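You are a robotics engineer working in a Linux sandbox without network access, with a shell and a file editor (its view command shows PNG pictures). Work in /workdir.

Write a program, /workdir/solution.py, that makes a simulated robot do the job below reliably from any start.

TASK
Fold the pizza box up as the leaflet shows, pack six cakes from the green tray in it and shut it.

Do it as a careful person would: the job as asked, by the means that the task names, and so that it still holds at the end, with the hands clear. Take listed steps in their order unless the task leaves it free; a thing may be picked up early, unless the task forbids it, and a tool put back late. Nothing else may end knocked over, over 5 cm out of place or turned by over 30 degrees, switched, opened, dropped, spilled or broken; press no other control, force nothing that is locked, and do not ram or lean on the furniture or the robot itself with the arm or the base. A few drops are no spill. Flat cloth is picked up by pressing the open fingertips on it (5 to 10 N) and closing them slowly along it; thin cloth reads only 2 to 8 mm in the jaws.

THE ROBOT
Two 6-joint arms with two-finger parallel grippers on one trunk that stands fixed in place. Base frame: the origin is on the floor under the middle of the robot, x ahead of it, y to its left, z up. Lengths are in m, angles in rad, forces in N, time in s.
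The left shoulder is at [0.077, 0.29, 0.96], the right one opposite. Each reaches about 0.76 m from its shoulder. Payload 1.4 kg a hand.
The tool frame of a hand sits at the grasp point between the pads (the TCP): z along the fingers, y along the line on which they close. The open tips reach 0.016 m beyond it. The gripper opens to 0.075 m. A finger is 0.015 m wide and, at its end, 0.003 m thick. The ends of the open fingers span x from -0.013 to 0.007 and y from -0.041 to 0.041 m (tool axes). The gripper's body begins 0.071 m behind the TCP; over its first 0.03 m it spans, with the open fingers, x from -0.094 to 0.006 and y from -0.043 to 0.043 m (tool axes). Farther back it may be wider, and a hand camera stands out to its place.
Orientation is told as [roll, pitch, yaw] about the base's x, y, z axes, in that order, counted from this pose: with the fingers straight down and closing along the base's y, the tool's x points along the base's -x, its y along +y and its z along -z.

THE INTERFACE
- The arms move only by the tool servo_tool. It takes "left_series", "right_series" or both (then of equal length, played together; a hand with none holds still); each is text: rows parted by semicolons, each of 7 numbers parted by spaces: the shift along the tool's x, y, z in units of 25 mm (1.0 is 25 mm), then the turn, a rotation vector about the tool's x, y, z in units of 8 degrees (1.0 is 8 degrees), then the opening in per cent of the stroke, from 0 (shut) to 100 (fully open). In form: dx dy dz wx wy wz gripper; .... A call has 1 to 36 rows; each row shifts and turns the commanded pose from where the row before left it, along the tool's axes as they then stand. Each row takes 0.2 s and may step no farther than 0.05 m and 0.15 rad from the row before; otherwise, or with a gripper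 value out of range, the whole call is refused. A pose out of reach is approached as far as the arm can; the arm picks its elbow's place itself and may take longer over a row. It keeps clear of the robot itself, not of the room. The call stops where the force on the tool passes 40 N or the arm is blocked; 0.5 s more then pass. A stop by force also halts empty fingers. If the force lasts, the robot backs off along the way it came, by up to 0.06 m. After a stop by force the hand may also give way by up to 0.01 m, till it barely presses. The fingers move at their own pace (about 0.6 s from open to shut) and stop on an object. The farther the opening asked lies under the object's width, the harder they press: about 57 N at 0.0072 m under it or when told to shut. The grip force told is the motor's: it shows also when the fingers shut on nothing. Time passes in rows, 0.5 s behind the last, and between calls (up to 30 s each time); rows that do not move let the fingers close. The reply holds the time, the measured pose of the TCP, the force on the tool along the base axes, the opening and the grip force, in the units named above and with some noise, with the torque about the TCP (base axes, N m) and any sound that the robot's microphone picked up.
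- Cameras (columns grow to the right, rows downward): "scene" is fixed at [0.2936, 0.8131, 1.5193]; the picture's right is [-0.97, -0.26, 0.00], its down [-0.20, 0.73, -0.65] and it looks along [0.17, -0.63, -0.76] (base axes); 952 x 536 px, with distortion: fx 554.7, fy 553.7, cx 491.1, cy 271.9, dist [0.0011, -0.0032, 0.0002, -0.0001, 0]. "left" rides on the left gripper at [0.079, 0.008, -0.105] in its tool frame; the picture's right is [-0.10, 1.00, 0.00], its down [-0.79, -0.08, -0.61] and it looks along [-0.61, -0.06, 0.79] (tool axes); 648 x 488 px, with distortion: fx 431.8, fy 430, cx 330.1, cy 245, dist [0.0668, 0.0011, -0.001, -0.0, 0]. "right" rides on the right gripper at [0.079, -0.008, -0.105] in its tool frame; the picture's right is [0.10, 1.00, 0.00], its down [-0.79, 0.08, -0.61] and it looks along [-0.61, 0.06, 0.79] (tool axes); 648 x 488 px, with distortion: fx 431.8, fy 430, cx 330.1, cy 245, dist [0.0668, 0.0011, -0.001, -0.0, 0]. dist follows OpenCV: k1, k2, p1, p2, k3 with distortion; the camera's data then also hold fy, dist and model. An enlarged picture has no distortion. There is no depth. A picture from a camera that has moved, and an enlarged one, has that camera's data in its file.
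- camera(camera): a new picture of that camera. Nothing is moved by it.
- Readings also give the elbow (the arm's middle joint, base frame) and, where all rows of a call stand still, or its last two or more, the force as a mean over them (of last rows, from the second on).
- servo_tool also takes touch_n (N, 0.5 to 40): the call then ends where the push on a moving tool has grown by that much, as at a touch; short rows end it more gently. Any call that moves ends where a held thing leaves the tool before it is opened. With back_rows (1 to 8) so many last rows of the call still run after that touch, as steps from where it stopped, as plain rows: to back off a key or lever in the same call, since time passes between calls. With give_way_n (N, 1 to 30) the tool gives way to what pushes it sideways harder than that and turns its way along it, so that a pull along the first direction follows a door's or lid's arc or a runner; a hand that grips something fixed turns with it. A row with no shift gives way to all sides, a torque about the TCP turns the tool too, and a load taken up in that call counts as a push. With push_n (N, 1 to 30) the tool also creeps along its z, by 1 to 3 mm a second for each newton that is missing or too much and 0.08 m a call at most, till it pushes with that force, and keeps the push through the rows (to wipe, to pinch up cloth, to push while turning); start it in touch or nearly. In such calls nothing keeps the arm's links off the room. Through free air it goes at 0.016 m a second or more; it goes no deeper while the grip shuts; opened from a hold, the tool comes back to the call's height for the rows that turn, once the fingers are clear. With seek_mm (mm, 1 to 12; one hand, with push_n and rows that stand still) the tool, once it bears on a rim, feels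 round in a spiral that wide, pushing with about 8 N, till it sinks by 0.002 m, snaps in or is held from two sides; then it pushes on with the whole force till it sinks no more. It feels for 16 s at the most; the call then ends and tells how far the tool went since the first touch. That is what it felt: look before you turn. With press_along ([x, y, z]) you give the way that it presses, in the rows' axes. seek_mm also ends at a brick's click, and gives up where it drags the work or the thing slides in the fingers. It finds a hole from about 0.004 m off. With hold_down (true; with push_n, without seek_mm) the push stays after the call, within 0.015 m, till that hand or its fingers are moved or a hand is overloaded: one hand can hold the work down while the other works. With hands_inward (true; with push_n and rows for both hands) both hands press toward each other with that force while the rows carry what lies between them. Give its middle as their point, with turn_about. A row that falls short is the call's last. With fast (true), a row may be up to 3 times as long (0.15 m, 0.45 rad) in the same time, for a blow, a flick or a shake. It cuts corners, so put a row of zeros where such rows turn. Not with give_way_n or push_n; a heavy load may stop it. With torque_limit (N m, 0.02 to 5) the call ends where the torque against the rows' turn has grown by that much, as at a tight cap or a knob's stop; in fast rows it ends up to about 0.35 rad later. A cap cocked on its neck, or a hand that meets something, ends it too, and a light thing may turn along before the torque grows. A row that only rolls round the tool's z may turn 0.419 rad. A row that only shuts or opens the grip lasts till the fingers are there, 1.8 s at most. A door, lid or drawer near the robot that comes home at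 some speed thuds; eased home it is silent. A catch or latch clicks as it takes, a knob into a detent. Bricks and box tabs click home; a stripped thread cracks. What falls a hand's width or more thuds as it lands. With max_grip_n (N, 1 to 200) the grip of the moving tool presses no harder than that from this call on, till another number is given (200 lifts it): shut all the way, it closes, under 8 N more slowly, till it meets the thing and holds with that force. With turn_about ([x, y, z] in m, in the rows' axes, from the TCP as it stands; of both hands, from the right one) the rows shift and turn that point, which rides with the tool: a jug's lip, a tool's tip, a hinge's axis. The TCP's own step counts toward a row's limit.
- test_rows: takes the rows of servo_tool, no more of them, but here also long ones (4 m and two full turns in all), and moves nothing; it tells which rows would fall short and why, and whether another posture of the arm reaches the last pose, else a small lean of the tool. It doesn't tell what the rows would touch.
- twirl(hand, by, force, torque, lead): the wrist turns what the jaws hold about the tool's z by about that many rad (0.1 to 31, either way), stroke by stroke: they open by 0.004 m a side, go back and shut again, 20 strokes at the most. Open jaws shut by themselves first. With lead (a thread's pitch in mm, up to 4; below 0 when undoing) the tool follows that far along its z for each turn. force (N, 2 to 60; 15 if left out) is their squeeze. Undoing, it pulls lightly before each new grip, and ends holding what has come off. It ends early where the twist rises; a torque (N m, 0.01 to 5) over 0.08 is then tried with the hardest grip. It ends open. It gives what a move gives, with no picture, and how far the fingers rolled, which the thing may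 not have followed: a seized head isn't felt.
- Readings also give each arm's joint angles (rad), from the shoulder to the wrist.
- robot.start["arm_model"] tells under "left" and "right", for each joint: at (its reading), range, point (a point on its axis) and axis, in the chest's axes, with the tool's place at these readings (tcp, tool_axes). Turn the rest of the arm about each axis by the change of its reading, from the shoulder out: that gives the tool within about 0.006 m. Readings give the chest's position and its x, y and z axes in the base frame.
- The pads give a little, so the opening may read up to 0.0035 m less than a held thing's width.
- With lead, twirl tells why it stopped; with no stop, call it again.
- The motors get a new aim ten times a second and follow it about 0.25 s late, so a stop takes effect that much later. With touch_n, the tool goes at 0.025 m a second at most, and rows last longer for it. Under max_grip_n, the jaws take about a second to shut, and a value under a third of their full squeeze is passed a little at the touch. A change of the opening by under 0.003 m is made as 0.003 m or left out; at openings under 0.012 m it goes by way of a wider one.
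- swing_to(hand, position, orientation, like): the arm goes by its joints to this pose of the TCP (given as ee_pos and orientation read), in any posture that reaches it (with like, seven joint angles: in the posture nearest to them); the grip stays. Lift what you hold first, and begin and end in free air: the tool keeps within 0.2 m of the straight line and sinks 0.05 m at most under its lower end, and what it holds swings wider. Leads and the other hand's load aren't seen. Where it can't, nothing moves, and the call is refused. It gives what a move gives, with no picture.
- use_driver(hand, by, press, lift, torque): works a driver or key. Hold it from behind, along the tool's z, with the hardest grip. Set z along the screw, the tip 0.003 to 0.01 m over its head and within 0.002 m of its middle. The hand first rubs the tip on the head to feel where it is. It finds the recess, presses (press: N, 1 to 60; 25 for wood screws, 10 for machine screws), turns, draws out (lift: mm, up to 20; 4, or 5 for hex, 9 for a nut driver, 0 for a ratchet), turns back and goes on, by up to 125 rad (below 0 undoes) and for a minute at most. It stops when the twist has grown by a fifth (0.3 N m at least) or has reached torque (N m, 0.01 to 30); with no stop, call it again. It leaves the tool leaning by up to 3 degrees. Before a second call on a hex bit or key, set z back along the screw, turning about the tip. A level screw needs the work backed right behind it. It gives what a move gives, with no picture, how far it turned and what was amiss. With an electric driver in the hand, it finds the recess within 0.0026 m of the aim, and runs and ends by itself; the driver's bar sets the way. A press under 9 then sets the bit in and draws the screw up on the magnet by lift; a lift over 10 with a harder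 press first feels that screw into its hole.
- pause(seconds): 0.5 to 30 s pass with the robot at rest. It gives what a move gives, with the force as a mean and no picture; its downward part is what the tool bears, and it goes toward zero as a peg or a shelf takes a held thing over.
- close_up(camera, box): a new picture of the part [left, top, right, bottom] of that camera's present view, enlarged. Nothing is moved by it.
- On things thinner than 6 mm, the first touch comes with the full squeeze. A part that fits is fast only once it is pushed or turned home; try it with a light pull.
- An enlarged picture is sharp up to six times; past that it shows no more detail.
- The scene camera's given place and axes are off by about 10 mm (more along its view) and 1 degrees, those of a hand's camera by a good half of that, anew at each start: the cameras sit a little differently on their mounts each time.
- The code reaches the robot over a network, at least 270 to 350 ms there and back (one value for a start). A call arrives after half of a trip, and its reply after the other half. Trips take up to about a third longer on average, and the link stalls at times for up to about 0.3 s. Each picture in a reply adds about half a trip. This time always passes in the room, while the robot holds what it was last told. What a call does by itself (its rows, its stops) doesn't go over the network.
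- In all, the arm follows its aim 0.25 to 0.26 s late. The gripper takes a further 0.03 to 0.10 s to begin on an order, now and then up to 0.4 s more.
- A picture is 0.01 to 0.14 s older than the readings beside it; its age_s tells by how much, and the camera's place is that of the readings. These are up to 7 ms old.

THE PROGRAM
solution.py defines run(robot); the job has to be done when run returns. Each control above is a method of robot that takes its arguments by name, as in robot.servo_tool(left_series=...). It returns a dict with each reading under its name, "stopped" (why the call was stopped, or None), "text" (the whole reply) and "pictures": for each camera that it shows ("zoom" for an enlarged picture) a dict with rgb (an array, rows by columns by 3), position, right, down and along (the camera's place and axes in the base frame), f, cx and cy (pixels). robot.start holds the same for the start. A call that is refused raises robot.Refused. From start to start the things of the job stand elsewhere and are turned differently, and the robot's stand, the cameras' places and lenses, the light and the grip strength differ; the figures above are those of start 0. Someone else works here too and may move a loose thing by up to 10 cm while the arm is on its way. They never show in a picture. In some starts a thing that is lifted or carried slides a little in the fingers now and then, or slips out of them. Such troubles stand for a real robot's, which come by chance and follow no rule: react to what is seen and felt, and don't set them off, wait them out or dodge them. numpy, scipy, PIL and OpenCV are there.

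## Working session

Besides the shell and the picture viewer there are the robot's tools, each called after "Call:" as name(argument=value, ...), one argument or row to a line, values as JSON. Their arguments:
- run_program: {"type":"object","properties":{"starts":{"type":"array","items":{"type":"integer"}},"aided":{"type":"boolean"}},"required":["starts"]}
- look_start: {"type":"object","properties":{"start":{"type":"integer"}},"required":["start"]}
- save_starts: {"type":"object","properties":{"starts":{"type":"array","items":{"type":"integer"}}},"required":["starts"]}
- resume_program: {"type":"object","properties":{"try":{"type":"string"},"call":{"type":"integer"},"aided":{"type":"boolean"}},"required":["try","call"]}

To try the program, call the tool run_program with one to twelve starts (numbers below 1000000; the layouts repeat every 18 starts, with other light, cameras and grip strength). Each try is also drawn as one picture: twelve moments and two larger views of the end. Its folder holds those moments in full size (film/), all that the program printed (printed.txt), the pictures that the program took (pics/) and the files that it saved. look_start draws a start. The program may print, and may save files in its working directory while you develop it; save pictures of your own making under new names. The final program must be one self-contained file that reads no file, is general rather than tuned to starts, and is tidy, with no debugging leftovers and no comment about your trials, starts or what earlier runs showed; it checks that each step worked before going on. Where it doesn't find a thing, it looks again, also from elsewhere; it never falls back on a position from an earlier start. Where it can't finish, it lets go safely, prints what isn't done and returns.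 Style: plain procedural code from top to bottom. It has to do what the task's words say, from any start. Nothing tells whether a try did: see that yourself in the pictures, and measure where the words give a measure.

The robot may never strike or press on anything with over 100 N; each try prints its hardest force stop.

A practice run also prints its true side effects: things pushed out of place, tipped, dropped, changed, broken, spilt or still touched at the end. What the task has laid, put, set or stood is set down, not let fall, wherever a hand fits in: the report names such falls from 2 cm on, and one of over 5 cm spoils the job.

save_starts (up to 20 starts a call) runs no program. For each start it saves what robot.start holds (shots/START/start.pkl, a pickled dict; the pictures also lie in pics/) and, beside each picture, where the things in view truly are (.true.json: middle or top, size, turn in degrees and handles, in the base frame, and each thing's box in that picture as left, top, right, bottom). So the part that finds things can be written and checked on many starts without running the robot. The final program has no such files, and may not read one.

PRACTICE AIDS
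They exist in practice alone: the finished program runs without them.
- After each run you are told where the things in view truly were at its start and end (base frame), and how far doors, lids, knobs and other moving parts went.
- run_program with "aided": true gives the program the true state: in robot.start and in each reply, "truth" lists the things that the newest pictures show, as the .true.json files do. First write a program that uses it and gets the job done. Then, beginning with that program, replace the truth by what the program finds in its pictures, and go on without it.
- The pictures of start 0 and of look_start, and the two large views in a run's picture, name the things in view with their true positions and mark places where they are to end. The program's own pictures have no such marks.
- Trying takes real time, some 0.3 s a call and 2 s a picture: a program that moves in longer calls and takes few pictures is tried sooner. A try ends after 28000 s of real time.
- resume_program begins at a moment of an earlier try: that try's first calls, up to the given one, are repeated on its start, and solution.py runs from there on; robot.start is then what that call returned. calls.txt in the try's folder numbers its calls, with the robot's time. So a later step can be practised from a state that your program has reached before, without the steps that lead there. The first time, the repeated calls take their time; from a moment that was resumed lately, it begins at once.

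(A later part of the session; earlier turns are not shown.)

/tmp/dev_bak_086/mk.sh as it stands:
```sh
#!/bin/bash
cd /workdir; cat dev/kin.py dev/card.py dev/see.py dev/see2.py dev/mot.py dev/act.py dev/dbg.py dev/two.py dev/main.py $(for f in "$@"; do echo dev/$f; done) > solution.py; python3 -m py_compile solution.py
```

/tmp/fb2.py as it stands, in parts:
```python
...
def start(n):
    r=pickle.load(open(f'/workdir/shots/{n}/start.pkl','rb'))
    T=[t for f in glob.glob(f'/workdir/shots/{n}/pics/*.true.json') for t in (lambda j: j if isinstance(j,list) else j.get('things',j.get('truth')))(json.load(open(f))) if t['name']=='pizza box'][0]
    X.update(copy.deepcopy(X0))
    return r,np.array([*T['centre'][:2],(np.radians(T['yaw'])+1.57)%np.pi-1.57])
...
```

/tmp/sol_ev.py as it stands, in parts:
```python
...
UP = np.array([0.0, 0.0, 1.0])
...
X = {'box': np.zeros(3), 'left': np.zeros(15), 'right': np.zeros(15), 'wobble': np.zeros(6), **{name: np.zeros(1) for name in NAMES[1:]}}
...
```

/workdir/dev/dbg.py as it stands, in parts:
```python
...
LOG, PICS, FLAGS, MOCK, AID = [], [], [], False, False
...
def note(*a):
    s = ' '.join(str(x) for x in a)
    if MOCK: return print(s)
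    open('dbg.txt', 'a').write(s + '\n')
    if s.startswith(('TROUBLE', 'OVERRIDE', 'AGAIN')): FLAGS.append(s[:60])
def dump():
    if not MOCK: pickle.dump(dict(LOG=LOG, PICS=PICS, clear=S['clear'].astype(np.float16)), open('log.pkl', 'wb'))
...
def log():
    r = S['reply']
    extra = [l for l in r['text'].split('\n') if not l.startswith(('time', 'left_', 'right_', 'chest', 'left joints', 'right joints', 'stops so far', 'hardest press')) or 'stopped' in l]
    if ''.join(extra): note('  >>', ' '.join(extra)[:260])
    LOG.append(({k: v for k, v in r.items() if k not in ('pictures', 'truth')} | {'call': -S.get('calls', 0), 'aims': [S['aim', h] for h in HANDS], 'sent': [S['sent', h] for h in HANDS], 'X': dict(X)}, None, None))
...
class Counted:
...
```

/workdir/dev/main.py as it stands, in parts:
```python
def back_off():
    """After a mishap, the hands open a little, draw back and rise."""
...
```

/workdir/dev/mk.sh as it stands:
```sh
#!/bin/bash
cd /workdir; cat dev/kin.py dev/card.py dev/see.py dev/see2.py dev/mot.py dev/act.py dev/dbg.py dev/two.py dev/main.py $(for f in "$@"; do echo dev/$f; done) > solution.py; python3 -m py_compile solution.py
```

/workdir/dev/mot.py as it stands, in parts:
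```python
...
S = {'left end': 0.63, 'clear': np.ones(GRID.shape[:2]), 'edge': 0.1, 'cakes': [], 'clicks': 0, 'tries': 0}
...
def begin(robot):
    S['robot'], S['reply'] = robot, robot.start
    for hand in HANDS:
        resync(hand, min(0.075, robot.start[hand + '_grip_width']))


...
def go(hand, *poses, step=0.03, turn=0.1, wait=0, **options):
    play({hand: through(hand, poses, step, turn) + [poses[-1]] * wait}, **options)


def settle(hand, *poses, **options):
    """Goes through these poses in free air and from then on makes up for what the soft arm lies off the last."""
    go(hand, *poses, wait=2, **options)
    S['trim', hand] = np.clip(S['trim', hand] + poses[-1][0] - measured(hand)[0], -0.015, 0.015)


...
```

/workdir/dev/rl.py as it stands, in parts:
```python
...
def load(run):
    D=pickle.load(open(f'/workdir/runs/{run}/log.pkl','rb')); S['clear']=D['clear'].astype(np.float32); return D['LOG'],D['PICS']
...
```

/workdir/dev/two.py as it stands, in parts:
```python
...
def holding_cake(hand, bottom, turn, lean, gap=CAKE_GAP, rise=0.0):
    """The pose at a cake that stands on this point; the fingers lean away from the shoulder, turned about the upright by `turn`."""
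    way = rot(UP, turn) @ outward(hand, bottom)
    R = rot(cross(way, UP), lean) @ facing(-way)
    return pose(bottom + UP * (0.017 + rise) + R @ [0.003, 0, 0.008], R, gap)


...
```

```bash
cd /workdir && cat > /tmp/g2.py <<'E'
import glob,sys,pickle,re
for d in sorted(glob.glob('/workdir/runs/082_*')):
    try: L=pickle.load(open(d+'/log.pkl','rb'))['LOG']
    except Exception: continue
    on=False; s=''; last=None; out=[]
    for r,a,b in L:
        if 'stage' in r:
            if s: out.append(s)
            s=''; on='cakes' in r['stage']; continue
        if on and 'sent' in r:
            for i,h in enumerate(('left','right')):
              if r['aims'][i][2]<0.045 and r[h+'_grip_width']>0.02 and (s or last and last[h+'_grip_width']>0.06):
                m=re.search(r'row (\d+)',r['stopped'] or '')
                s+=' |%s+%.1f %.1f/%.1f'%('L'+m[1] if m else '',r['time']-last['time'],r[h+'_grip_width']*1000,r[h+'_grip_force'])
            last=r
    odd=[s for s in out if 'L' in s or any(float(f)>5.5 or float(g)<36.5 for g,f in re.findall(r' ([\d.]+)/([\d.]+)',s))]
    print(d[-7:],len(out),out[0] if out else '');
    for s in odd: print('    odd',s)
E
python3 /tmp/g2.py | cut -c1-220; grep -n "max_grip_n=4" -B3 -A12 /tmp/dev_bak_082/two.py | sed -n 1,24p; cat /tmp/pp.py | head -30
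```

```text
start36 6  |+2.5 40.0/8.1 |+3.9 39.1/2.8 |+3.0 39.1/3.4 |+1.9 39.1/3.0 |+2.2 39.1/3.3
    odd  |+2.5 40.0/8.1 |+3.9 39.1/2.8 |+3.0 39.1/3.4 |+1.9 39.1/3.0 |+2.2 39.1/3.3
    odd  |+2.6 38.9/5.7 |+3.4 38.5/4.0 |+1.9 38.5/3.8 |+2.2 38.5/4.6
start40 6  |+2.3 41.6/9.5 |+3.8 39.4/3.5 |+3.0 39.0/3.5 |+1.9 39.0/3.2 |+2.2 39.0/3.3
    odd  |+2.3 41.6/9.5 |+3.8 39.4/3.5 |+3.0 39.0/3.5 |+1.9 39.0/3.2 |+2.2 39.0/3.3
    odd  |+2.4 41.0/11.1 |+3.2 39.4/2.7 |+1.8 39.4/3.8 |+2.3 39.4/2.9
    odd  |+2.6 39.4/7.0 |+3.2 38.7/3.4 |+1.8 38.7/3.1 |+2.3 38.7/3.2
    odd  |+2.5 40.3/8.7 |+3.1 38.4/4.3 |+1.8 38.1/4.6 |+2.2 38.1/4.3
    odd  |+2.6 39.4/7.3 |+3.5 38.7/3.6 |+1.8 38.7/3.2 |+2.2 38.7/4.0
start41 6  |+2.4 40.7/11.9 |+3.6 38.9/3.1 |+1.9 38.9/3.3 |+2.2 38.9/3.0
    odd  |+2.4 40.7/11.9 |+3.6 38.9/3.1 |+1.9 38.9/3.3 |+2.2 38.9/3.0
    odd  |+2.4 40.3/7.5 |+3.9 39.6/2.8 |+1.9 39.6/3.1 |+2.2 39.6/3.1
    odd  |+2.4 40.0/6.4 |+4.0 39.2/3.0 |+1.9 39.2/3.4 |+2.3 39.2/3.3
start42 6  |+2.8 39.0/3.5 |+4.3 39.0/2.9 |+3.7 39.0/3.2 |+1.8 39.0/3.1 |+2.2 39.0/3.5
    odd  |+2.6 39.0/7.8 |+3.6 38.2/3.7 |+1.9 38.2/4.0 |+2.2 38.2/3.9
    odd  |+2.5 40.2/6.2 |+3.8 39.4/3.4 |+1.8 39.4/3.2 |+2.2 39.4/2.9
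start43 6  |+2.4 41.6/1.8 |+3.6 38.4/4.0 |+3.3 38.4/4.3 |+1.8 38.4/4.3 |+2.2 38.4/4.1
    odd  |+2.7 39.7/6.0 |+3.4 39.0/3.7 |+1.8 39.0/3.0 |+2.3 39.0/3.6
    odd  |+2.5 40.6/9.9 |+3.6 39.4/2.7 |+1.9 39.4/2.9 |+2.2 39.4/3.9
    odd  |+2.7 39.4/8.6 |+3.5 38.4/3.3 |+1.9 38.4/3.7 |+2.2 38.4/3.3
    odd  |+2.5 40.6/4.5 |+3.6 35.5/6.0 |+1.8 35.5/6.1 |+2.2 35.5/6.5
start44 10  |+2.4 41.4/2.0 |+3.1 38.1/3.9 |+1.9 38.1/4.2 |+2.3 38.1/4.2
    odd  |+2.8 39.5/10.2 |+3.3 38.4/4.0 |+1.9 38.4/4.2 |+2.4 38.4/4.5
    odd  |+2.5 40.0/3.0 |+4.6 36.3/5.0 |+3.4 36.3/5.4 |+1.9 36.3/5.9 |+2.3 36.3/5.3
    odd  |+2.7 39.3/9.6 |+2.1 38.4/4.2 |+1.8 38.4/4.7 |+2.3 38.2/4.0
    odd  |+2.6 39.1/10.3 |+5.1 38.1/4.2 |+3.5 38.1/4.2 |+1.9 38.1/3.8 |+2.3 38.1/4.1
    odd  |+2.5 40.0/7.0 |+2.1 39.3/3.5 |+1.8 39.3/3.7 |+2.3 39.3/3.5
    odd  |+2.5 39.9/8.8 |+2.1 38.9/2.4 |+1.8 38.9/3.5 |+2.3 39.1/3.4
start47 6  |+2.7 39.3/7.7 |+4.3 38.4/4.1 |+3.0 38.4/4.1 |+1.8 38.4/4.0 |+2.3 38.4/3.5
    odd  |+2.7 39.3/7.7 |+4.3 38.4/4.1 |+3.0 38.4/4.1 |+1.8 38.4/4.0 |+2.3 38.4/3.5
    odd  |+2.5 40.3/8.2 |+3.2 39.0/2.8 |+1.8 39.0/3.1 |+2.3 39.0/3.4
    odd  |+2.6 39.0/6.9 |+3.1 38.4/4.8 |+1.8 38.4/4.4 |+2.2 38.4/4.2
    odd  |+2.7 39.5/6.9 |+3.2 38.7/2.7 |+1.9 38.7/3.4 |+2.2 38.7/4.0
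    odd  |+2.6 39.8/10.7 |+4.0 38.3/4.2 |+1.8 38.3/4.1 |+2.2 38.3/3.9
start48 6  |+2.7 38.8/6.9 |+3.9 38.4/4.3 |+3.5 38.4/3.5 |+1.8 38.4/3.6 |+2.3 38.4/4.1
    odd  |+2.7 38.8/6.9 |+3.9 38.4/4.3 |+3.5 38.4/3.5 |+1.8 38.4/3.6 |+2.3 38.4/4.1
    odd  |+2.5 41.0/6.8 |+3.7 40.3/3.0 |+1.9 40.3/2.9 |+2.3 40.3/2.5
start49 6  |+2.2 42.9/2.7 |+3.9 39.2/3.3 |+3.9 39.2/3.6 |+1.8 39.2/3.0 |+2.2 39.2/3.0
    odd  |+2.4 41.3/4.8 |+3.8 31.6/7.6 |+1.8 31.6/7.2 |+2.3 31.6/6.5
    odd  |+2.4 41.3/5.9 |+4.0 36.7/6.2 |+1.9 37.0/5.5 |+2.2 37.0/6.7
    odd  |+2.4 41.3/5.4 |+4.1 37.5/5.6 |+1.8 37.5/5.2 |+2.2 37.5/4.6
    odd  |+3.0 38.6/6.8 |+4.5 38.1/4.0 |+1.8 38.1/4.1 |+2.2 38.1/4.1
    odd  |+2.4 41.3/11.7 |+4.4 38.3/4.2 |+1.9 38.3/4.0 |+2.2 38.3/4.2
start51 0 
start52 6  |+2.7 40.5/9.8 |+3.8 39.3/3.2 |+3.1 39.3/3.5 |+1.8 39.3/4.2 |+2.2 39.3/3.6
    odd  |+2.7 40.5/9.8 |+3.8 39.3/3.2 |+3.1 39.3/3.5 |+1.8 39.3/4.2 |+2.2 39.3/3.6
    odd  |+2.4 42.0/2.2 |+3.1 37.2/6.1 |+1.8 37.2/5.9 |+2.2 37.2/5.7
    odd  |+2.7 39.6/9.3 |+3.6 38.7/3.1 |+1.8 38.7/3.9 |+2.3 38.7/3.3
    odd  |+2.7 39.3/5.8 |+3.2 39.0/4.0 |+1.8 39.0/3.3 |+2.3 39.0/3.8
start53 6  |+2.7 38.8/7.5 |+4.0 38.2/4.1 |+3.4 38.2/3.8 |+1.9 38.2/3.8 |+2.3 38.2/4.3
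    odd  |+2.7 38.8/7.5 |+4.0 38.2/4.1 |+3.4 38.2/3.8 |+1.9 38.2/3.8 |+2.3 38.2/4.3
    odd  |+2.5 39.9/7.4 |+3.7 39.1/3.2 |+1.8 39.1/3.5 |+2.3 39.1/3.2
    odd  |+2.6 38.8/6.7 |+3.7 38.4/4.4 |+1.8 38.4/4.0 |+2.3 38.4/4.4
    odd  |+2.6 39.1/7.6 |+3.9 38.6/4.8 |+1.9 38.6/4.4 |+2.2 38.6/4.5
735-        raise Trouble('the cake is not where it was')
736-    settle(hand, holding_cake(hand, cake, first, lean, 0.066, 0.035))
737-    go(hand, holding_cake(hand, cake, first, lean, 0.066), step=0.012, wait=1)
738:    go(hand, holding_cake(hand, cake, first, lean), max_grip_n=4)
739-    show('cake', [hand])  #D
740-    if MOCK: S['reply'][hand + '_grip_width'] = 0.04; S['mock cakes'] = others(cake) + [slot]  #D
741-    if not 0.03 < S['reply'][hand + '_grip_width'] < 0.052:
742-        raise Trouble('no cake is in the fingers')
743-    S['cakes'] = others(cake)
744-    make_room(hand, holding_cake(hand, slot, second, lean, 0, 0.075))
745-    go(hand, holding_cake(hand, cake, first, lean, 0, 0.075), holding_cake(hand, slot, second, lean, 0, 0.075), carrying=True)
746-    settle(hand, holding_cake(hand, slot, second, lean, 0, 0.034), step=0.015, carrying=True)
747-    go(hand, holding_cake(hand, slot, second, lean), holding_cake(hand, slot, second, lean, 0, 0, 1), step=0.008, wait=1, carrying=True)
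748-    show('set', [hand])  #D
749-    go(hand, holding_cake(hand, slot, second, lean, 0.054), wait=2)
750-    go(hand, holding_cake(hand, slot, second, lean, 0.054, 0.04), hovering(hand, holding_cake(hand, slot, second, lean, 0.054, 0.04), 0.07), step=0.02, wait=1, max_grip_n=200)
exec(open('/workdir/dev/ov.py').read())
I=[]
for spec in sys.argv[1:]:
    run,t0,t1=spec.split(':')
    for name,r,St,Xs,f in pictures(run):
        if float(t0)<=r['time']<=float(t1):
            im=cv2.imread(f); im=np.clip(im*np.clip(130/np.median(im),0.8,2.5),0,255).astype(np.uint8); im=cv2.resize(im,(520,520*im.shape[0]//im.shape[1]),interpolation=cv2.INTER_AREA)
            cv2.putText(im,'%s %s %.0f'%(run,name,r['time']),(5,18),0,.55,(255,255,0),2); I.append(im)
sheet(I)
```

```bash
cd /workdir && ls runs/087_start5/pics/*.png | tail -7 | tr '\n' ' '; python3 - <<'E'
import cv2,glob,numpy as np
f=sorted(glob.glob('/workdir/runs/087_start5/pics/*right.png'))[-7:]
im=[cv2.resize(cv2.imread(x),(486,366)) for x in (f[0],f[1],f[3],f[6])]
cv2.imwrite('/tmp/a.png',np.vstack([np.hstack(im[:2]),np.hstack(im[2:])]))
E
```

```text
runs/087_start5/pics/045_right.png runs/087_start5/pics/048_right.png runs/087_start5/pics/050_right.png runs/087_start5/pics/053_right.png runs/087_start5/pics/055_right.png runs/087_start5/pics/058_right.png runs/087_start5/pics/060_right.png 
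```

View /tmp/a.png

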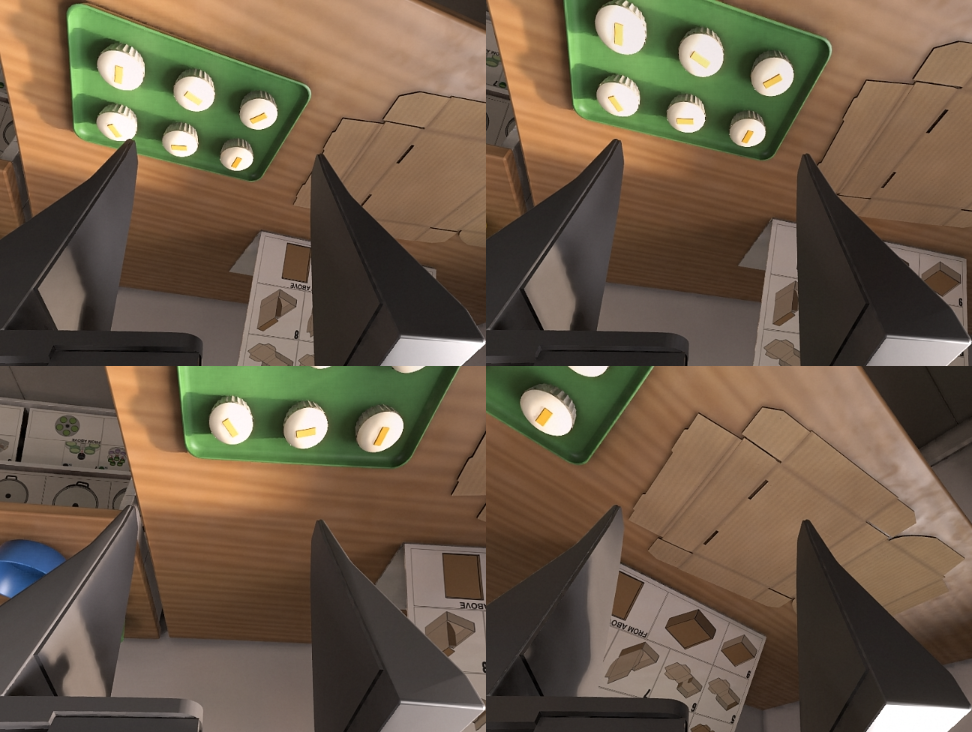

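```bash
cd /workdir && cat dev/ov.py; grep -n "def view_of" -A22 dev/see.py; cat > dev/t_cake.py <<'E'


def run(robot):
    robot = Counted(robot)
    begin(robot)
    X['box'] = np.array([0.45, 0.6, 0]); hand = 'right'
    cakes = sorted((np.array(t['centre']) - UP * 0.014 for t in robot.start['truth'] if t['name'] == 'cake'), key=lambda c: np.linalg.norm(c[:2] - [0.38, -0.28]))
    for i, cake in enumerate(cakes[:4]):
        N = (4, 3)[i % 2]; s = 'N%d' % N
        try:
            settle(hand, holding_cake(hand, cake, 0, 12, 0.07, 0.08), holding_cake(hand, cake, 0, 12, 0.07, 0.04))
            for k in range(4):
                go(hand, holding_cake(hand, cake, 0, 12, 0.066 + 0.009 * (k == 0), 0.002), step=0.02, wait=1)
                go(hand, holding_cake(hand, cake, 0, 12, 0, 0.002), wait=8, max_grip_n=N)
                a = S['reply']['right_grip_width'] * 1000, S['reply']['right_grip_force']
                go(hand, holding_cake(hand, cake, 0, 12, 0, 0.025), holding_cake(hand, cake, 0, 12, 0, 0.0), step=0.012, carrying=True)
                s += ' | %.1f/%.1f %.1f/%.1f' % (*a, S['reply']['right_grip_width'] * 1000, S['reply']['right_grip_force'])
                go(hand, holding_cake(hand, cake, 0, 12, 0.066, 0), wait=1)
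            go(hand, holding_cake(hand, cake, 0, 12, 0.066, 0.08), max_grip_n=200)
        except Trouble as t:
            note('TROUBLE', t); back_off()
        print(s)
    dump(); print(FLAGS)
E
sh dev/mk.sh t_cake.py; python3 -c "import solution"
```

```text
"""offline helpers: pictures of a run with the logged state"""
import sys,pickle,glob,json
exec(open('/workdir/solution.py').read())
def pictures(run):
    run=sorted(glob.glob('/workdir/runs/%s*'%run))[0]; D=pickle.load(open(run+'/log.pkl','rb'))
    F=[f for f in sorted(glob.glob(run+'/pics/*.png'),key=lambda f:int(f.split('/')[-1].split('_')[0])) if not f.split('/')[-1].startswith('000')]
    F=F[-len(D['PICS']):]; out=[]
    for f,(name,r,St,Xs) in zip(F,D['PICS']):
        c={k:np.array(v) if isinstance(v,list) else v for k,v in json.load(open(f.replace('.png','.json'))).items()}; c['rgb']=cv2.imread(f)[:,:,::-1].copy()
        out.append((name,dict(r,pictures={name:c}),St,Xs,f))
    return out
def overlay(view,label='',W=500,fit=True):
    im=np.ascontiguousarray(view['rgb'][:,:,::-1]).copy(); im=np.clip(im*np.clip(130/np.median(im),0.8,2.5),0,255).astype(np.uint8); im[view['open']==0]=im[view['open']==0]*0.75
    _,_,px,n,fl=visible_rim(view)
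    s=contrast(colour_steps(view,px,n,np.arange(-2,2.1,1)),fl).max(1)*4 if len(px) else []
    for p,k in zip(px,s):
        if abs(p).max()<3000: cv2.circle(im,(int(p[0]*8),int(p[1]*8)),12,(0,255,0) if k>0.28 else (0,0,255),-1,cv2.LINE_AA,3)
    im=cv2.resize(im,(W,W*im.shape[0]//im.shape[1]),interpolation=cv2.INTER_AREA); cv2.putText(im,label,(5,18),0,.55,(255,255,0),2); return im
def sheet(I,cols=3):
    H=max(i.shape[0] for i in I); I=[cv2.copyMakeBorder(i,0,H-i.shape[0],0,0,0) for i in I]
    while len(I)%cols: I.append(I[0]*0)
    cv2.imwrite('/tmp/a.png',np.vstack([np.hstack(I[k:k+cols]) for k in range(0,len(I),cols)]))

def true_state(P):
    """per picture: true box pose and hinge angles (last known)"""
    A={}; b=None; out=[]
    for name,r,St,Xs,f in P:
        S['reply']=r; T=truth(); fresh={n:float(t['now']) for n,t in T.items() if n in X and 'now' in t}; A.update(fresh)
        if 'pizza box' in T: b=np.array([*T['pizza box']['centre'][:2],(np.radians(T['pizza box']['yaw'])+1.57)%np.pi-1.57])
        out.append((b,dict(A),fresh))
    return out
38:def view_of(name, picture, reply):
39-    """A picture with what is needed to place its camera, the logarithms of its colours, and where it is free of the robot."""
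40-    view = dict(picture, name=name, panels=NAMES, axes=np.array([picture['right'], picture['down'], picture['along']], float).T)
41-    view['logs'] = np.log(cv2.GaussianBlur(np.asarray(picture['rgb'], np.float32), (0, 0), 1.0) + 5)
42-    view['open'] = np.zeros(view['logs'].shape[:2], np.float32)
43-    view['open'][4:410 if name in HANDS else -4, 4:-4] = 1
44-    if name in HANDS:
45-        view['tool'] = read_pose(reply, name)
46-    eye, axes = lens(view)
47-    for hand in HANDS:
48-        tip, R = true_pose(hand, *read_pose(reply, hand))
49-        for sign in (-1, 1):
50-            blot(view, tip + ((FINGER + [0, reply[hand + '_grip_width'] / 2, 0]) * [1, sign, 1]) @ R.T)
51-        for *centre, radius in spheres(hand, (tip, R, reply[hand + '_grip_width']))[10:] if hand != name else []:
52-            if unit(centre - eye) @ axes[:, 2] > 0.55:
53-                blot(view, centre + CUBE * radius)
54-    return view
55-
56-
57-def lens(view):
58-    """Place and axes of a view's camera under the present estimates."""
59-    position, axes = np.array(view['position'], float), view['axes']
60-    seat = X[view['name']][-6:] + X['wobble'] if view['name'] in HANDS else X['wobble']
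```

Call:
run_program(
  starts=[2,3,5,6,7,9],
  aided=true,
)

```text
start 2: the program ran to its end; ended at 159 s after 72 calls; force stops 0; side effects: none; picture: runs/088_start2/film.png
truly, at the start (base frame, m): pizza box middle [0.396, 0.123, 0.741], turned 17.0 degrees; cake middle [0.274, -0.218, 0.758], turned -146.0 degrees; pizza box inside top [0.395, 0.125, 0.743], turned 17.0 degrees; cake middle [0.384, -0.237, 0.758], turned -146.0 degrees; cake middle [0.34, -0.173, 0.758], turned -146.0 degrees; cake middle [0.318, -0.282, 0.758], turned -146.0 degrees; cake middle [0.428, -0.301, 0.758], turned -146.0 degrees; cake middle [0.362, -0.346, 0.758], turned -146.0 degrees; pizza box left front ear middle [0.306, -0.017, 0.741], turned to -0.0 degrees (shut 90.0, open 0.0); green tray middle [0.351, -0.259, 0.747], turned -146.0 degrees; pizza box left side middle [0.274, 0.086, 0.741], turned to 0.0 degrees (shut 90.0, open 0.0); pizza box front wall middle [0.427, 0.021, 0.741], turned to -0.0 degrees (shut 90.0, open 0.0); pizza box wall top middle [0.436, -0.007, 0.741], turned to -0.0 degrees (shut 90.0, open 0.0); pizza box inner wall middle [0.444, -0.034, 0.741], turned to -0.0 degrees (shut 90.0, open 0.0); pizza box left back ear middle [0.243, 0.188, 0.741], turned to 0.0 degrees (shut 90.0, open 0.0); pizza box back wall middle [0.364, 0.226, 0.741], turned to -0.0 degrees (shut 90.0, open 0.0)
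truly, at the end (base frame, m): pizza box middle [0.396, 0.123, 0.741], turned 17.0 degrees; cake middle [0.274, -0.218, 0.758], turned -146.0 degrees; pizza box inside top [0.395, 0.125, 0.743], turned 17.0 degrees; cake middle [0.395, -0.236, 0.758], turned -145.0 degrees; cake middle [0.34, -0.173, 0.758], turned -146.0 degrees; cake middle [0.321, -0.282, 0.758], turned -146.0 degrees; cake middle [0.434, -0.302, 0.758], turned -146.0 degrees; cake middle [0.374, -0.348, 0.758], turned -146.0 degrees; green tray middle [0.351, -0.259, 0.747], turned -146.0 degrees; pizza box left front ear middle [0.306, -0.017, 0.741], turned to -0.0 degrees (shut 90.0, open 0.0); pizza box left side middle [0.274, 0.086, 0.741], turned to 0.0 degrees (shut 90.0, open 0.0); pizza box front wall middle [0.427, 0.021, 0.741], turned to -0.0 degrees (shut 90.0, open 0.0); pizza box wall top middle [0.436, -0.007, 0.741], turned to -0.0 degrees (shut 90.0, open 0.0); pizza box inner wall middle [0.444, -0.034, 0.741], turned to -0.0 degrees (shut 90.0, open 0.0); pizza box left back ear middle [0.243, 0.188, 0.741], turned to 0.0 degrees (shut 90.0, open 0.0); pizza box back wall middle [0.364, 0.226, 0.741], turned to -0.0 degrees (shut 90.0, open 0.0)
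truly, parts that move: pizza box left front ear turns from 90 (shut) to 0 (open) degrees: -0 at the start, -0 to -0 on the way, -0 at the end; pizza box left side turns from 90 (shut) to 0 (open) degrees: 0 at the start, 0 to 0 on the way, 0 at the end; pizza box front wall turns from 90 (shut) to 0 (open) degrees: -0 at the start, -0 to -0 on the way, -0 at the end; pizza box wall top turns from 90 (shut) to 0 (open) degrees: -0 at the start, -0 to -0 on the way, -0 at the end; pizza box inner wall turns from 90 (shut) to 0 (open) degrees: -0 at the start, -0 to -0 on the way, -0 at the end; pizza box left back ear turns from 90 (shut) to 0 (open) degrees: 0 at the start, 0 to 0 on the way, 0 at the end; pizza box back wall turns from 90 (shut) to 0 (open) degrees: -0 at the start, -0 to -0 on the way, -0 at the end
N4 | 39.2/3.8 39.2/3.4 | 38.4/3.8 38.4/4.1 | 38.8/3.7 38.8/3.5 | 38.0/4.8 38.0/4.3
N3 | 38.8/2.9 38.8/3.3 | 38.8/3.2 38.8/3.0 | 40.4/1.3 40.4/2.0 | 38.4/3.9 38.4/3.7
N4 | 38.6/4.1 38.6/3.8 | 38.8/4.0 38.6/3.2 | 37.2/5.6 37.0/5.1 | 39.2/3.0 39.0/3.0
N3 | 40.6/2.2 40.4/1.9 | 40.0/2.0 40.0/2.9 | 40.8/1.7 40.8/2.2 | 37.2/5.1 37.2/5.6
[]

start 3: the program ran to its end; ended at 170 s after 72 calls; force stops 0; side effects: none; picture: runs/088_start3/film.png
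truly, at the start (base frame, m): pizza box middle [0.435, 0.186, 0.741], turned 6.0 degrees; cake middle [0.452, -0.251, 0.758], turned -1.0 degrees; pizza box inside top [0.435, 0.188, 0.743], turned 6.0 degrees; cake middle [0.454, -0.173, 0.758], turned -1.0 degrees; cake middle [0.376, -0.093, 0.758], turned -1.0 degrees; cake middle [0.374, -0.171, 0.758], turned -1.0 degrees; cake middle [0.372, -0.249, 0.758], turned -1.0 degrees; cake middle [0.456, -0.095, 0.758], turned -1.0 degrees; green tray middle [0.414, -0.172, 0.747], turned -1.0 degrees; pizza box left front ear middle [0.32, 0.066, 0.741], turned to -0.0 degrees (shut 90.0, open 0.0); pizza box left side middle [0.308, 0.173, 0.741], turned to 0.0 degrees (shut 90.0, open 0.0); pizza box front wall middle [0.446, 0.08, 0.741], turned to -0.0 degrees (shut 90.0, open 0.0); pizza box wall top middle [0.449, 0.051, 0.741], turned to -0.0 degrees (shut 90.0, open 0.0); pizza box left back ear middle [0.297, 0.279, 0.741], turned to 0.0 degrees (shut 90.0, open 0.0); pizza box inner wall middle [0.452, 0.023, 0.741], turned to -0.0 degrees (shut 90.0, open 0.0); pizza box back wall middle [0.424, 0.293, 0.741], turned to -0.0 degrees (shut 90.0, open 0.0)
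truly, at the end (base frame, m): pizza box middle [0.435, 0.186, 0.741], turned 6.0 degrees; cake middle [0.417, -0.212, 0.758], turned -9.0 degrees; pizza box inside top [0.435, 0.188, 0.743], turned 6.0 degrees; cake middle [0.463, -0.17, 0.758], turned -2.0 degrees; cake middle [0.376, -0.093, 0.758], turned -1.0 degrees; cake middle [0.383, -0.167, 0.758], turned -1.0 degrees; cake middle [0.456, -0.249, 0.758], turned -2.0 degrees; cake middle [0.456, -0.095, 0.758], turned -1.0 degrees; green tray middle [0.414, -0.172, 0.747], turned -1.0 degrees; pizza box inner wall middle [0.452, 0.023, 0.741], turned to -0.0 degrees (shut 90.0, open 0.0); pizza box wall top middle [0.449, 0.051, 0.741], turned to -0.0 degrees (shut 90.0, open 0.0); pizza box left front ear middle [0.32, 0.066, 0.741], turned to -0.0 degrees (shut 90.0, open 0.0); pizza box left side middle [0.308, 0.173, 0.741], turned to 0.0 degrees (shut 90.0, open 0.0); pizza box front wall middle [0.446, 0.08, 0.741], turned to -0.0 degrees (shut 90.0, open 0.0); pizza box right front ear middle [0.573, 0.093, 0.741], turned to -0.0 degrees (shut 90.0, open 0.0); pizza box left back ear middle [0.297, 0.279, 0.741], turned to 0.0 degrees (shut 90.0, open 0.0)
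truly, parts that move: pizza box left front ear turns from 90 (shut) to 0 (open) degrees: -0 at the start, -0 to -0 on the way, -0 at the end; pizza box left side turns from 90 (shut) to 0 (open) degrees: 0 at the start, 0 to 0 on the way, 0 at the end; pizza box front wall turns from 90 (shut) to 0 (open) degrees: -0 at the start, -0 to -0 on the way, -0 at the end; pizza box wall top turns from 90 (shut) to 0 (open) degrees: -0 at the start, -0 to -0 on the way, -0 at the end; pizza box left back ear turns from 90 (shut) to 0 (open) degrees: 0 at the start, 0 to 0 on the way, 0 at the end; pizza box inner wall turns from 90 (shut) to 0 (open) degrees: -0 at the start, -0 to -0 on the way, -0 at the end; pizza box back wall turns from 90 (shut) to 0 (open) degrees: -0 at the start, -0 to -0 on the way, -0 at the end; pizza box right front ear turns from 90 (shut) to 0 (open) degrees: -0 at the start, -0 to -0 on the way, -0 at the end
N4 | 0.5/0.0 0.5/0.0 | 0.0/11.0 0.0/11.5 | 0.0/5.6 0.0/5.7 | 0.0/5.2 0.0/5.0
N3 | 39.5/2.2 39.5/2.9 | 40.0/2.6 40.0/2.2 | 39.0/3.2 39.0/2.8 | 38.2/4.0 38.2/3.3
N4 | 39.3/3.2 39.0/3.2 | 38.5/3.7 38.5/3.6 | 39.0/3.8 39.0/3.7 | 36.2/4.8 36.2/4.9
N3 | 39.3/3.4 39.0/3.2 | 39.3/3.1 39.3/3.1 | 40.8/1.8 40.8/2.0 | 39.3/3.2 39.3/3.5
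[]

start 5: the program ran to its end; ended at 165 s after 72 calls; force stops 0; side effects: none; picture: runs/088_start5/film.png
truly, at the start (base frame, m): pizza box middle [0.493, 0.153, 0.741], turned 8.0 degrees; cake middle [0.525, -0.312, 0.758], turned 1.0 degrees; pizza box inside top [0.493, 0.155, 0.743], turned 8.0 degrees; cake middle [0.524, -0.234, 0.758], turned 1.0 degrees; cake middle [0.445, -0.313, 0.758], turned 1.0 degrees; cake middle [0.443, -0.157, 0.758], turned 1.0 degrees; cake middle [0.523, -0.156, 0.758], turned 1.0 degrees; cake middle [0.444, -0.235, 0.758], turned 1.0 degrees; pizza box left front ear middle [0.383, 0.029, 0.741], turned to -0.0 degrees (shut 90.0, open 0.0); pizza box left side middle [0.367, 0.135, 0.741], turned to 0.0 degrees (shut 90.0, open 0.0); pizza box left back ear middle [0.352, 0.241, 0.741], turned to 0.0 degrees (shut 90.0, open 0.0); green tray middle [0.484, -0.235, 0.747], turned 1.0 degrees; pizza box front wall middle [0.508, 0.047, 0.741], turned to -0.0 degrees (shut 90.0, open 0.0); pizza box wall top middle [0.512, 0.018, 0.741], turned to -0.0 degrees (shut 90.0, open 0.0); pizza box inner wall middle [0.516, -0.01, 0.741], turned to -0.0 degrees (shut 90.0, open 0.0); pizza box back wall middle [0.478, 0.259, 0.741], turned to -0.0 degrees (shut 90.0, open 0.0)
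truly, at the end (base frame, m): pizza box middle [0.493, 0.153, 0.741], turned 8.0 degrees; cake middle [0.479, -0.23, 0.758], turned -9.0 degrees; pizza box inside top [0.493, 0.155, 0.743], turned 8.0 degrees; cake middle [0.524, -0.234, 0.758], turned 1.0 degrees; cake middle [0.454, -0.314, 0.758], turned -5.0 degrees; cake middle [0.451, -0.158, 0.758], turned 1.0 degrees; cake middle [0.523, -0.156, 0.758], turned 1.0 degrees; cake middle [0.534, -0.312, 0.758], turned 0.0 degrees; green tray middle [0.484, -0.235, 0.747], turned 1.0 degrees; pizza box left front ear middle [0.383, 0.029, 0.741], turned to -0.0 degrees (shut 90.0, open 0.0); pizza box left side middle [0.367, 0.135, 0.741], turned to 0.0 degrees (shut 90.0, open 0.0); pizza box left back ear middle [0.352, 0.241, 0.741], turned to 0.0 degrees (shut 90.0, open 0.0); pizza box front wall middle [0.508, 0.047, 0.741], turned to -0.0 degrees (shut 90.0, open 0.0); pizza box wall top middle [0.512, 0.018, 0.741], turned to -0.0 degrees (shut 90.0, open 0.0); pizza box inner wall middle [0.516, -0.01, 0.741], turned to -0.0 degrees (shut 90.0, open 0.0); pizza box back wall middle [0.478, 0.259, 0.741], turned to -0.0 degrees (shut 90.0, open 0.0)
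truly, parts that move: pizza box left front ear turns from 90 (shut) to 0 (open) degrees: -0 at the start, -0 to -0 on the way, -0 at the end; pizza box left side turns from 90 (shut) to 0 (open) degrees: 0 at the start, 0 to 0 on the way, 0 at the end; pizza box left back ear turns from 90 (shut) to 0 (open) degrees: 0 at the start, 0 to 0 on the way, 0 at the end; pizza box front wall turns from 90 (shut) to 0 (open) degrees: -0 at the start, -0 to -0 on the way, -0 at the end; pizza box wall top turns from 90 (shut) to 0 (open) degrees: -0 at the start, -0 to -0 on the way, -0 at the end; pizza box inner wall turns from 90 (shut) to 0 (open) degrees: -0 at the start, -0 to -0 on the way, -0 at the end; pizza box back wall turns from 90 (shut) to 0 (open) degrees: -0 at the start, -0 to -0 on the way, -0 at the end; pizza box right front ear turns from 90 (shut) to 0 (open) degrees: -0 at the start, -0 to -0 on the way, -0 at the end
N4 | 39.1/3.1 39.1/3.0 | 38.4/4.1 38.4/3.7 | 37.0/5.6 37.0/5.5 | 38.4/3.8 38.4/3.8
N3 | 0.0/0.1 0.0/0.2 | 0.0/10.4 0.0/11.0 | 0.0/0.0 0.0/0.1 | 0.0/13.4 0.0/13.2
N4 | 39.3/3.4 39.3/3.3 | 37.7/5.2 37.7/4.8 | 40.5/2.2 40.5/2.3 | 40.3/3.4 40.3/2.9
N3 | 39.1/3.7 39.1/3.5 | 39.1/3.5 39.1/3.1 | 40.7/2.3 40.7/2.4 | 38.9/3.8 38.9/3.3
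[]

start 6: the program ran to its end; ended at 170 s after 72 calls; force stops 0; side effects: none; picture: runs/088_start6/film.png
truly, at the start (base frame, m): pizza box middle [0.46, 0.164, 0.741], turned 18.0 degrees; cake middle [0.414, -0.158, 0.758], turned 97.0 degrees; pizza box inside top [0.46, 0.165, 0.743], turned 18.0 degrees; cake middle [0.337, -0.168, 0.758], turned 97.0 degrees; cake middle [0.347, -0.248, 0.758], turned 97.0 degrees; cake middle [0.492, -0.149, 0.758], turned 97.0 degrees; cake middle [0.425, -0.238, 0.758], turned 97.0 degrees; cake middle [0.502, -0.228, 0.758], turned 97.0 degrees; pizza box left front ear middle [0.372, 0.023, 0.741], turned to -0.0 degrees (shut 90.0, open 0.0); pizza box left side middle [0.339, 0.125, 0.741], turned to 0.0 degrees (shut 90.0, open 0.0); green tray middle [0.42, -0.198, 0.747], turned 97.0 degrees; pizza box left back ear middle [0.307, 0.227, 0.741], turned to 0.0 degrees (shut 90.0, open 0.0); pizza box front wall middle [0.493, 0.062, 0.741], turned to -0.0 degrees (shut 90.0, open 0.0); pizza box wall top middle [0.501, 0.034, 0.741], turned to -0.0 degrees (shut 90.0, open 0.0); pizza box inner wall middle [0.51, 0.007, 0.741], turned to -0.0 degrees (shut 90.0, open 0.0); pizza box back wall middle [0.428, 0.266, 0.741], turned to -0.0 degrees (shut 90.0, open 0.0)
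truly, at the end (base frame, m): pizza box middle [0.46, 0.164, 0.741], turned 18.0 degrees; cake middle [0.435, -0.178, 0.757], turned 85.0 degrees; pizza box inside top [0.46, 0.165, 0.743], turned 18.0 degrees; cake middle [0.346, -0.169, 0.758], turned 104.0 degrees; cake middle [0.359, -0.25, 0.758], turned 96.0 degrees; cake middle [0.492, -0.148, 0.758], turned 97.0 degrees; cake middle [0.433, -0.239, 0.758], turned 97.0 degrees; cake middle [0.502, -0.228, 0.758], turned 97.0 degrees; green tray middle [0.42, -0.198, 0.747], turned 97.0 degrees; pizza box left front ear middle [0.372, 0.023, 0.741], turned to -0.0 degrees (shut 90.0, open 0.0); pizza box inner wall middle [0.51, 0.007, 0.741], turned to -0.0 degrees (shut 90.0, open 0.0); pizza box wall top middle [0.501, 0.034, 0.741], turned to -0.0 degrees (shut 90.0, open 0.0); pizza box front wall middle [0.493, 0.062, 0.741], turned to -0.0 degrees (shut 90.0, open 0.0); pizza box left side middle [0.339, 0.125, 0.741], turned to 0.0 degrees (shut 90.0, open 0.0); pizza box left back ear middle [0.307, 0.227, 0.741], turned to 0.0 degrees (shut 90.0, open 0.0); pizza box right front ear middle [0.614, 0.1, 0.741], turned to -0.0 degrees (shut 90.0, open 0.0)
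truly, parts that move: pizza box left front ear turns from 90 (shut) to 0 (open) degrees: -0 at the start, -0 to -0 on the way, -0 at the end; pizza box left side turns from 90 (shut) to 0 (open) degrees: 0 at the start, 0 to 0 on the way, 0 at the end; pizza box left back ear turns from 90 (shut) to 0 (open) degrees: 0 at the start, 0 to 0 on the way, 0 at the end; pizza box front wall turns from 90 (shut) to 0 (open) degrees: -0 at the start, -0 to -0 on the way, -0 at the end; pizza box wall top turns from 90 (shut) to 0 (open) degrees: -0 at the start, -0 to -0 on the way, -0 at the end; pizza box inner wall turns from 90 (shut) to 0 (open) degrees: -0 at the start, -0 to -0 on the way, -0 at the end; pizza box back wall turns from 90 (shut) to 0 (open) degrees: -0 at the start, -0 to -0 on the way, -0 at the end; pizza box right front ear turns from 90 (shut) to 0 (open) degrees: -0 at the start, -0 to -0 on the way, -0 at the end
N4 | 39.1/2.5 39.1/3.0 | 38.4/3.9 38.4/3.7 | 39.4/3.4 39.4/2.7 | 39.4/2.7 39.4/3.0
N3 | 40.3/1.8 40.2/2.1 | 38.5/4.3 38.6/4.3 | 40.1/2.5 40.1/2.9 | 39.1/3.2 39.1/3.1
N4 | 39.2/2.5 39.1/2.7 | 38.6/3.3 38.5/3.6 | 38.8/3.6 38.8/3.1 | 38.9/4.0 38.9/3.5
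N3 | 0.2/1.4 0.0/0.1 | 0.0/23.8 0.0/24.2 | 0.6/0.1 0.5/0.0 | 0.0/4.0 0.0/3.5
[]

start 7: the program ran to its end; ended at 168 s after 72 calls; force stops 0; side effects: none; picture: runs/088_start7/film.png
truly, at the start (base frame, m): pizza box middle [0.417, 0.197, 0.741], turned -2.0 degrees; cake middle [0.347, -0.119, 0.758], turned -135.0 degrees; pizza box inside top [0.417, 0.198, 0.743], turned -2.0 degrees; cake middle [0.402, -0.174, 0.758], turned -135.0 degrees; cake middle [0.514, -0.172, 0.758], turned -135.0 degrees; cake middle [0.403, -0.062, 0.758], turned -135.0 degrees; cake middle [0.458, -0.117, 0.758], turned -135.0 degrees; cake middle [0.458, -0.229, 0.758], turned -135.0 degrees; pizza box left front ear middle [0.287, 0.093, 0.741], turned to -0.0 degrees (shut 90.0, open 0.0); pizza box front wall middle [0.414, 0.089, 0.741], turned to -0.0 degrees (shut 90.0, open 0.0); pizza box wall top middle [0.413, 0.061, 0.741], turned to -0.0 degrees (shut 90.0, open 0.0); pizza box inner wall middle [0.412, 0.032, 0.741], turned to -0.0 degrees (shut 90.0, open 0.0); green tray middle [0.43, -0.146, 0.747], turned -135.0 degrees; pizza box left side middle [0.29, 0.2, 0.741], turned to 0.0 degrees (shut 90.0, open 0.0); pizza box right front ear middle [0.541, 0.086, 0.741], turned to -0.0 degrees (shut 90.0, open 0.0); pizza box left back ear middle [0.293, 0.307, 0.741], turned to 0.0 degrees (shut 90.0, open 0.0)
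truly, at the end (base frame, m): pizza box middle [0.417, 0.197, 0.741], turned -2.0 degrees; cake middle [0.38, -0.111, 0.758], turned -142.0 degrees; pizza box inside top [0.417, 0.198, 0.743], turned -2.0 degrees; cake middle [0.411, -0.177, 0.758], turned -134.0 degrees; cake middle [0.525, -0.179, 0.758], turned -132.0 degrees; cake middle [0.403, -0.062, 0.758], turned -135.0 degrees; cake middle [0.458, -0.117, 0.758], turned -135.0 degrees; cake middle [0.463, -0.232, 0.758], turned -135.0 degrees; green tray middle [0.43, -0.146, 0.747], turned -135.0 degrees; pizza box left front ear middle [0.287, 0.093, 0.741], turned to -0.0 degrees (shut 90.0, open 0.0); pizza box front wall middle [0.414, 0.089, 0.741], turned to -0.0 degrees (shut 90.0, open 0.0); pizza box wall top middle [0.413, 0.061, 0.741], turned to -0.0 degrees (shut 90.0, open 0.0); pizza box inner wall middle [0.412, 0.032, 0.741], turned to -0.0 degrees (shut 90.0, open 0.0); pizza box left side middle [0.29, 0.2, 0.741], turned to 0.0 degrees (shut 90.0, open 0.0); pizza box right front ear middle [0.541, 0.086, 0.741], turned to -0.0 degrees (shut 90.0, open 0.0); pizza box left back ear middle [0.293, 0.307, 0.741], turned to 0.0 degrees (shut 90.0, open 0.0)
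truly, parts that move: pizza box left front ear turns from 90 (shut) to 0 (open) degrees: -0 at the start, -0 to -0 on the way, -0 at the end; pizza box front wall turns from 90 (shut) to 0 (open) degrees: -0 at the start, -0 to -0 on the way, -0 at the end; pizza box wall top turns from 90 (shut) to 0 (open) degrees: -0 at the start, -0 to -0 on the way, -0 at the end; pizza box inner wall turns from 90 (shut) to 0 (open) degrees: -0 at the start, -0 to -0 on the way, -0 at the end; pizza box left side turns from 90 (shut) to 0 (open) degrees: 0 at the start, 0 to 0 on the way, 0 at the end; pizza box right front ear turns from 90 (shut) to 0 (open) degrees: -0 at the start, -0 to -0 on the way, -0 at the end; pizza box left back ear turns from 90 (shut) to 0 (open) degrees: 0 at the start, 0 to 0 on the way, 0 at the end
N4 | 39.1/3.2 39.1/3.7 | 37.6/5.9 37.6/5.3 | 36.5/6.3 36.5/6.3 | 36.5/6.8 36.5/6.5
N3 | 39.1/3.7 39.1/3.2 | 40.7/2.1 40.7/2.5 | 40.3/2.5 40.3/2.2 | 40.7/1.7 41.0/2.0
N4 | 0.4/0.0 0.4/0.1 | 0.0/6.2 0.0/5.8 | 0.0/16.5 0.0/16.6 | 0.0/13.2 0.0/13.3
N3 | 40.3/2.3 40.3/2.0 | 40.7/1.7 40.7/2.0 | 40.3/1.8 40.3/2.4 | 39.1/2.8 39.1/2.3
[]

start 9: the program ran to its end; ended at 157 s after 72 calls; force stops 0; side effects: none; picture: runs/088_start9/film.png
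truly, at the start (base frame, m): pizza box middle [0.457, 0.042, 0.741], turned -20.0 degrees; cake middle [0.406, -0.223, 0.758], turned -116.0 degrees; pizza box inside top [0.458, 0.044, 0.743], turned -20.0 degrees; cake middle [0.547, -0.29, 0.758], turned -116.0 degrees; cake middle [0.442, -0.329, 0.758], turned -116.0 degrees; cake middle [0.513, -0.363, 0.758], turned -116.0 degrees; cake middle [0.477, -0.257, 0.758], turned -116.0 degrees; cake middle [0.372, -0.295, 0.758], turned -116.0 degrees; pizza box left front ear middle [0.3, -0.014, 0.741], turned to -0.0 degrees (shut 90.0, open 0.0); pizza box left side middle [0.338, 0.086, 0.741], turned to 0.0 degrees (shut 90.0, open 0.0); pizza box front wall middle [0.42, -0.059, 0.741], turned to -0.0 degrees (shut 90.0, open 0.0); pizza box wall top middle [0.409, -0.086, 0.741], turned to -0.0 degrees (shut 90.0, open 0.0); pizza box inner wall middle [0.4, -0.112, 0.741], turned to -0.0 degrees (shut 90.0, open 0.0); pizza box left back ear middle [0.375, 0.186, 0.741], turned to 0.0 degrees (shut 90.0, open 0.0); green tray middle [0.459, -0.293, 0.747], turned -116.0 degrees; pizza box back wall middle [0.494, 0.143, 0.741], turned to -0.0 degrees (shut 90.0, open 0.0)
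truly, at the end (base frame, m): pizza box middle [0.457, 0.042, 0.741], turned -20.0 degrees; cake middle [0.414, -0.218, 0.758], turned -113.0 degrees; pizza box inside top [0.458, 0.044, 0.743], turned -20.0 degrees; cake middle [0.547, -0.29, 0.758], turned -116.0 degrees; cake middle [0.451, -0.329, 0.758], turned -115.0 degrees; cake middle [0.513, -0.363, 0.758], turned -116.0 degrees; cake middle [0.484, -0.254, 0.758], turned -116.0 degrees; green tray middle [0.459, -0.293, 0.747], turned -116.0 degrees; pizza box inner wall middle [0.4, -0.112, 0.741], turned to -0.0 degrees (shut 90.0, open 0.0); pizza box right front ear middle [0.539, -0.103, 0.741], turned to -0.0 degrees (shut 90.0, open 0.0); pizza box left front ear middle [0.3, -0.014, 0.741], turned to -0.0 degrees (shut 90.0, open 0.0); pizza box wall top middle [0.409, -0.086, 0.741], turned to -0.0 degrees (shut 90.0, open 0.0); pizza box left side middle [0.338, 0.086, 0.741], turned to 0.0 degrees (shut 90.0, open 0.0); pizza box front wall middle [0.42, -0.059, 0.741], turned to -0.0 degrees (shut 90.0, open 0.0); pizza box left back ear middle [0.375, 0.186, 0.741], turned to 0.0 degrees (shut 90.0, open 0.0); pizza box right side middle [0.576, -0.002, 0.741], turned to 0.0 degrees (shut 90.0, open 0.0)
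truly, parts that move: pizza box left front ear turns from 90 (shut) to 0 (open) degrees: -0 at the start, -0 to -0 on the way, -0 at the end; pizza box left side turns from 90 (shut) to 0 (open) degrees: 0 at the start, 0 to 0 on the way, 0 at the end; pizza box front wall turns from 90 (shut) to 0 (open) degrees: -0 at the start, -0 to -0 on the way, -0 at the end; pizza box wall top turns from 90 (shut) to 0 (open) degrees: -0 at the start, -0 to -0 on the way, -0 at the end; pizza box inner wall turns from 90 (shut) to 0 (open) degrees: -0 at the start, -0 to -0 on the way, -0 at the end; pizza box left back ear turns from 90 (shut) to 0 (open) degrees: 0 at the start, 0 to 0 on the way, 0 at the end; pizza box back wall turns from 90 (shut) to 0 (open) degrees: -0 at the start, -0 to -0 on the way, -0 at the end; pizza box right front ear turns from 90 (shut) to 0 (open) degrees: -0 at the start, -0 to -0 on the way, -0 at the end
N4 | 39.3/3.5 39.1/3.2 | 38.7/4.0 38.6/3.5 | 37.4/5.5 37.4/5.4 | 38.7/3.5 38.7/3.9
N3 | 38.9/3.2 38.7/3.0 | 40.4/2.4 40.4/1.4 | 40.3/2.7 40.2/2.1 | 37.4/5.1 37.4/4.6
N4 | 39.6/2.7 39.6/2.8 | 37.2/5.7 37.2/5.5 | 39.5/3.4 39.5/3.0 | 39.3/2.6 39.3/2.8
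N3 | 39.3/3.2 39.1/2.7 | 40.7/1.9 40.7/1.7 | 39.1/3.4 39.1/3.3 | 39.1/3.2 39.3/2.7
[]
```

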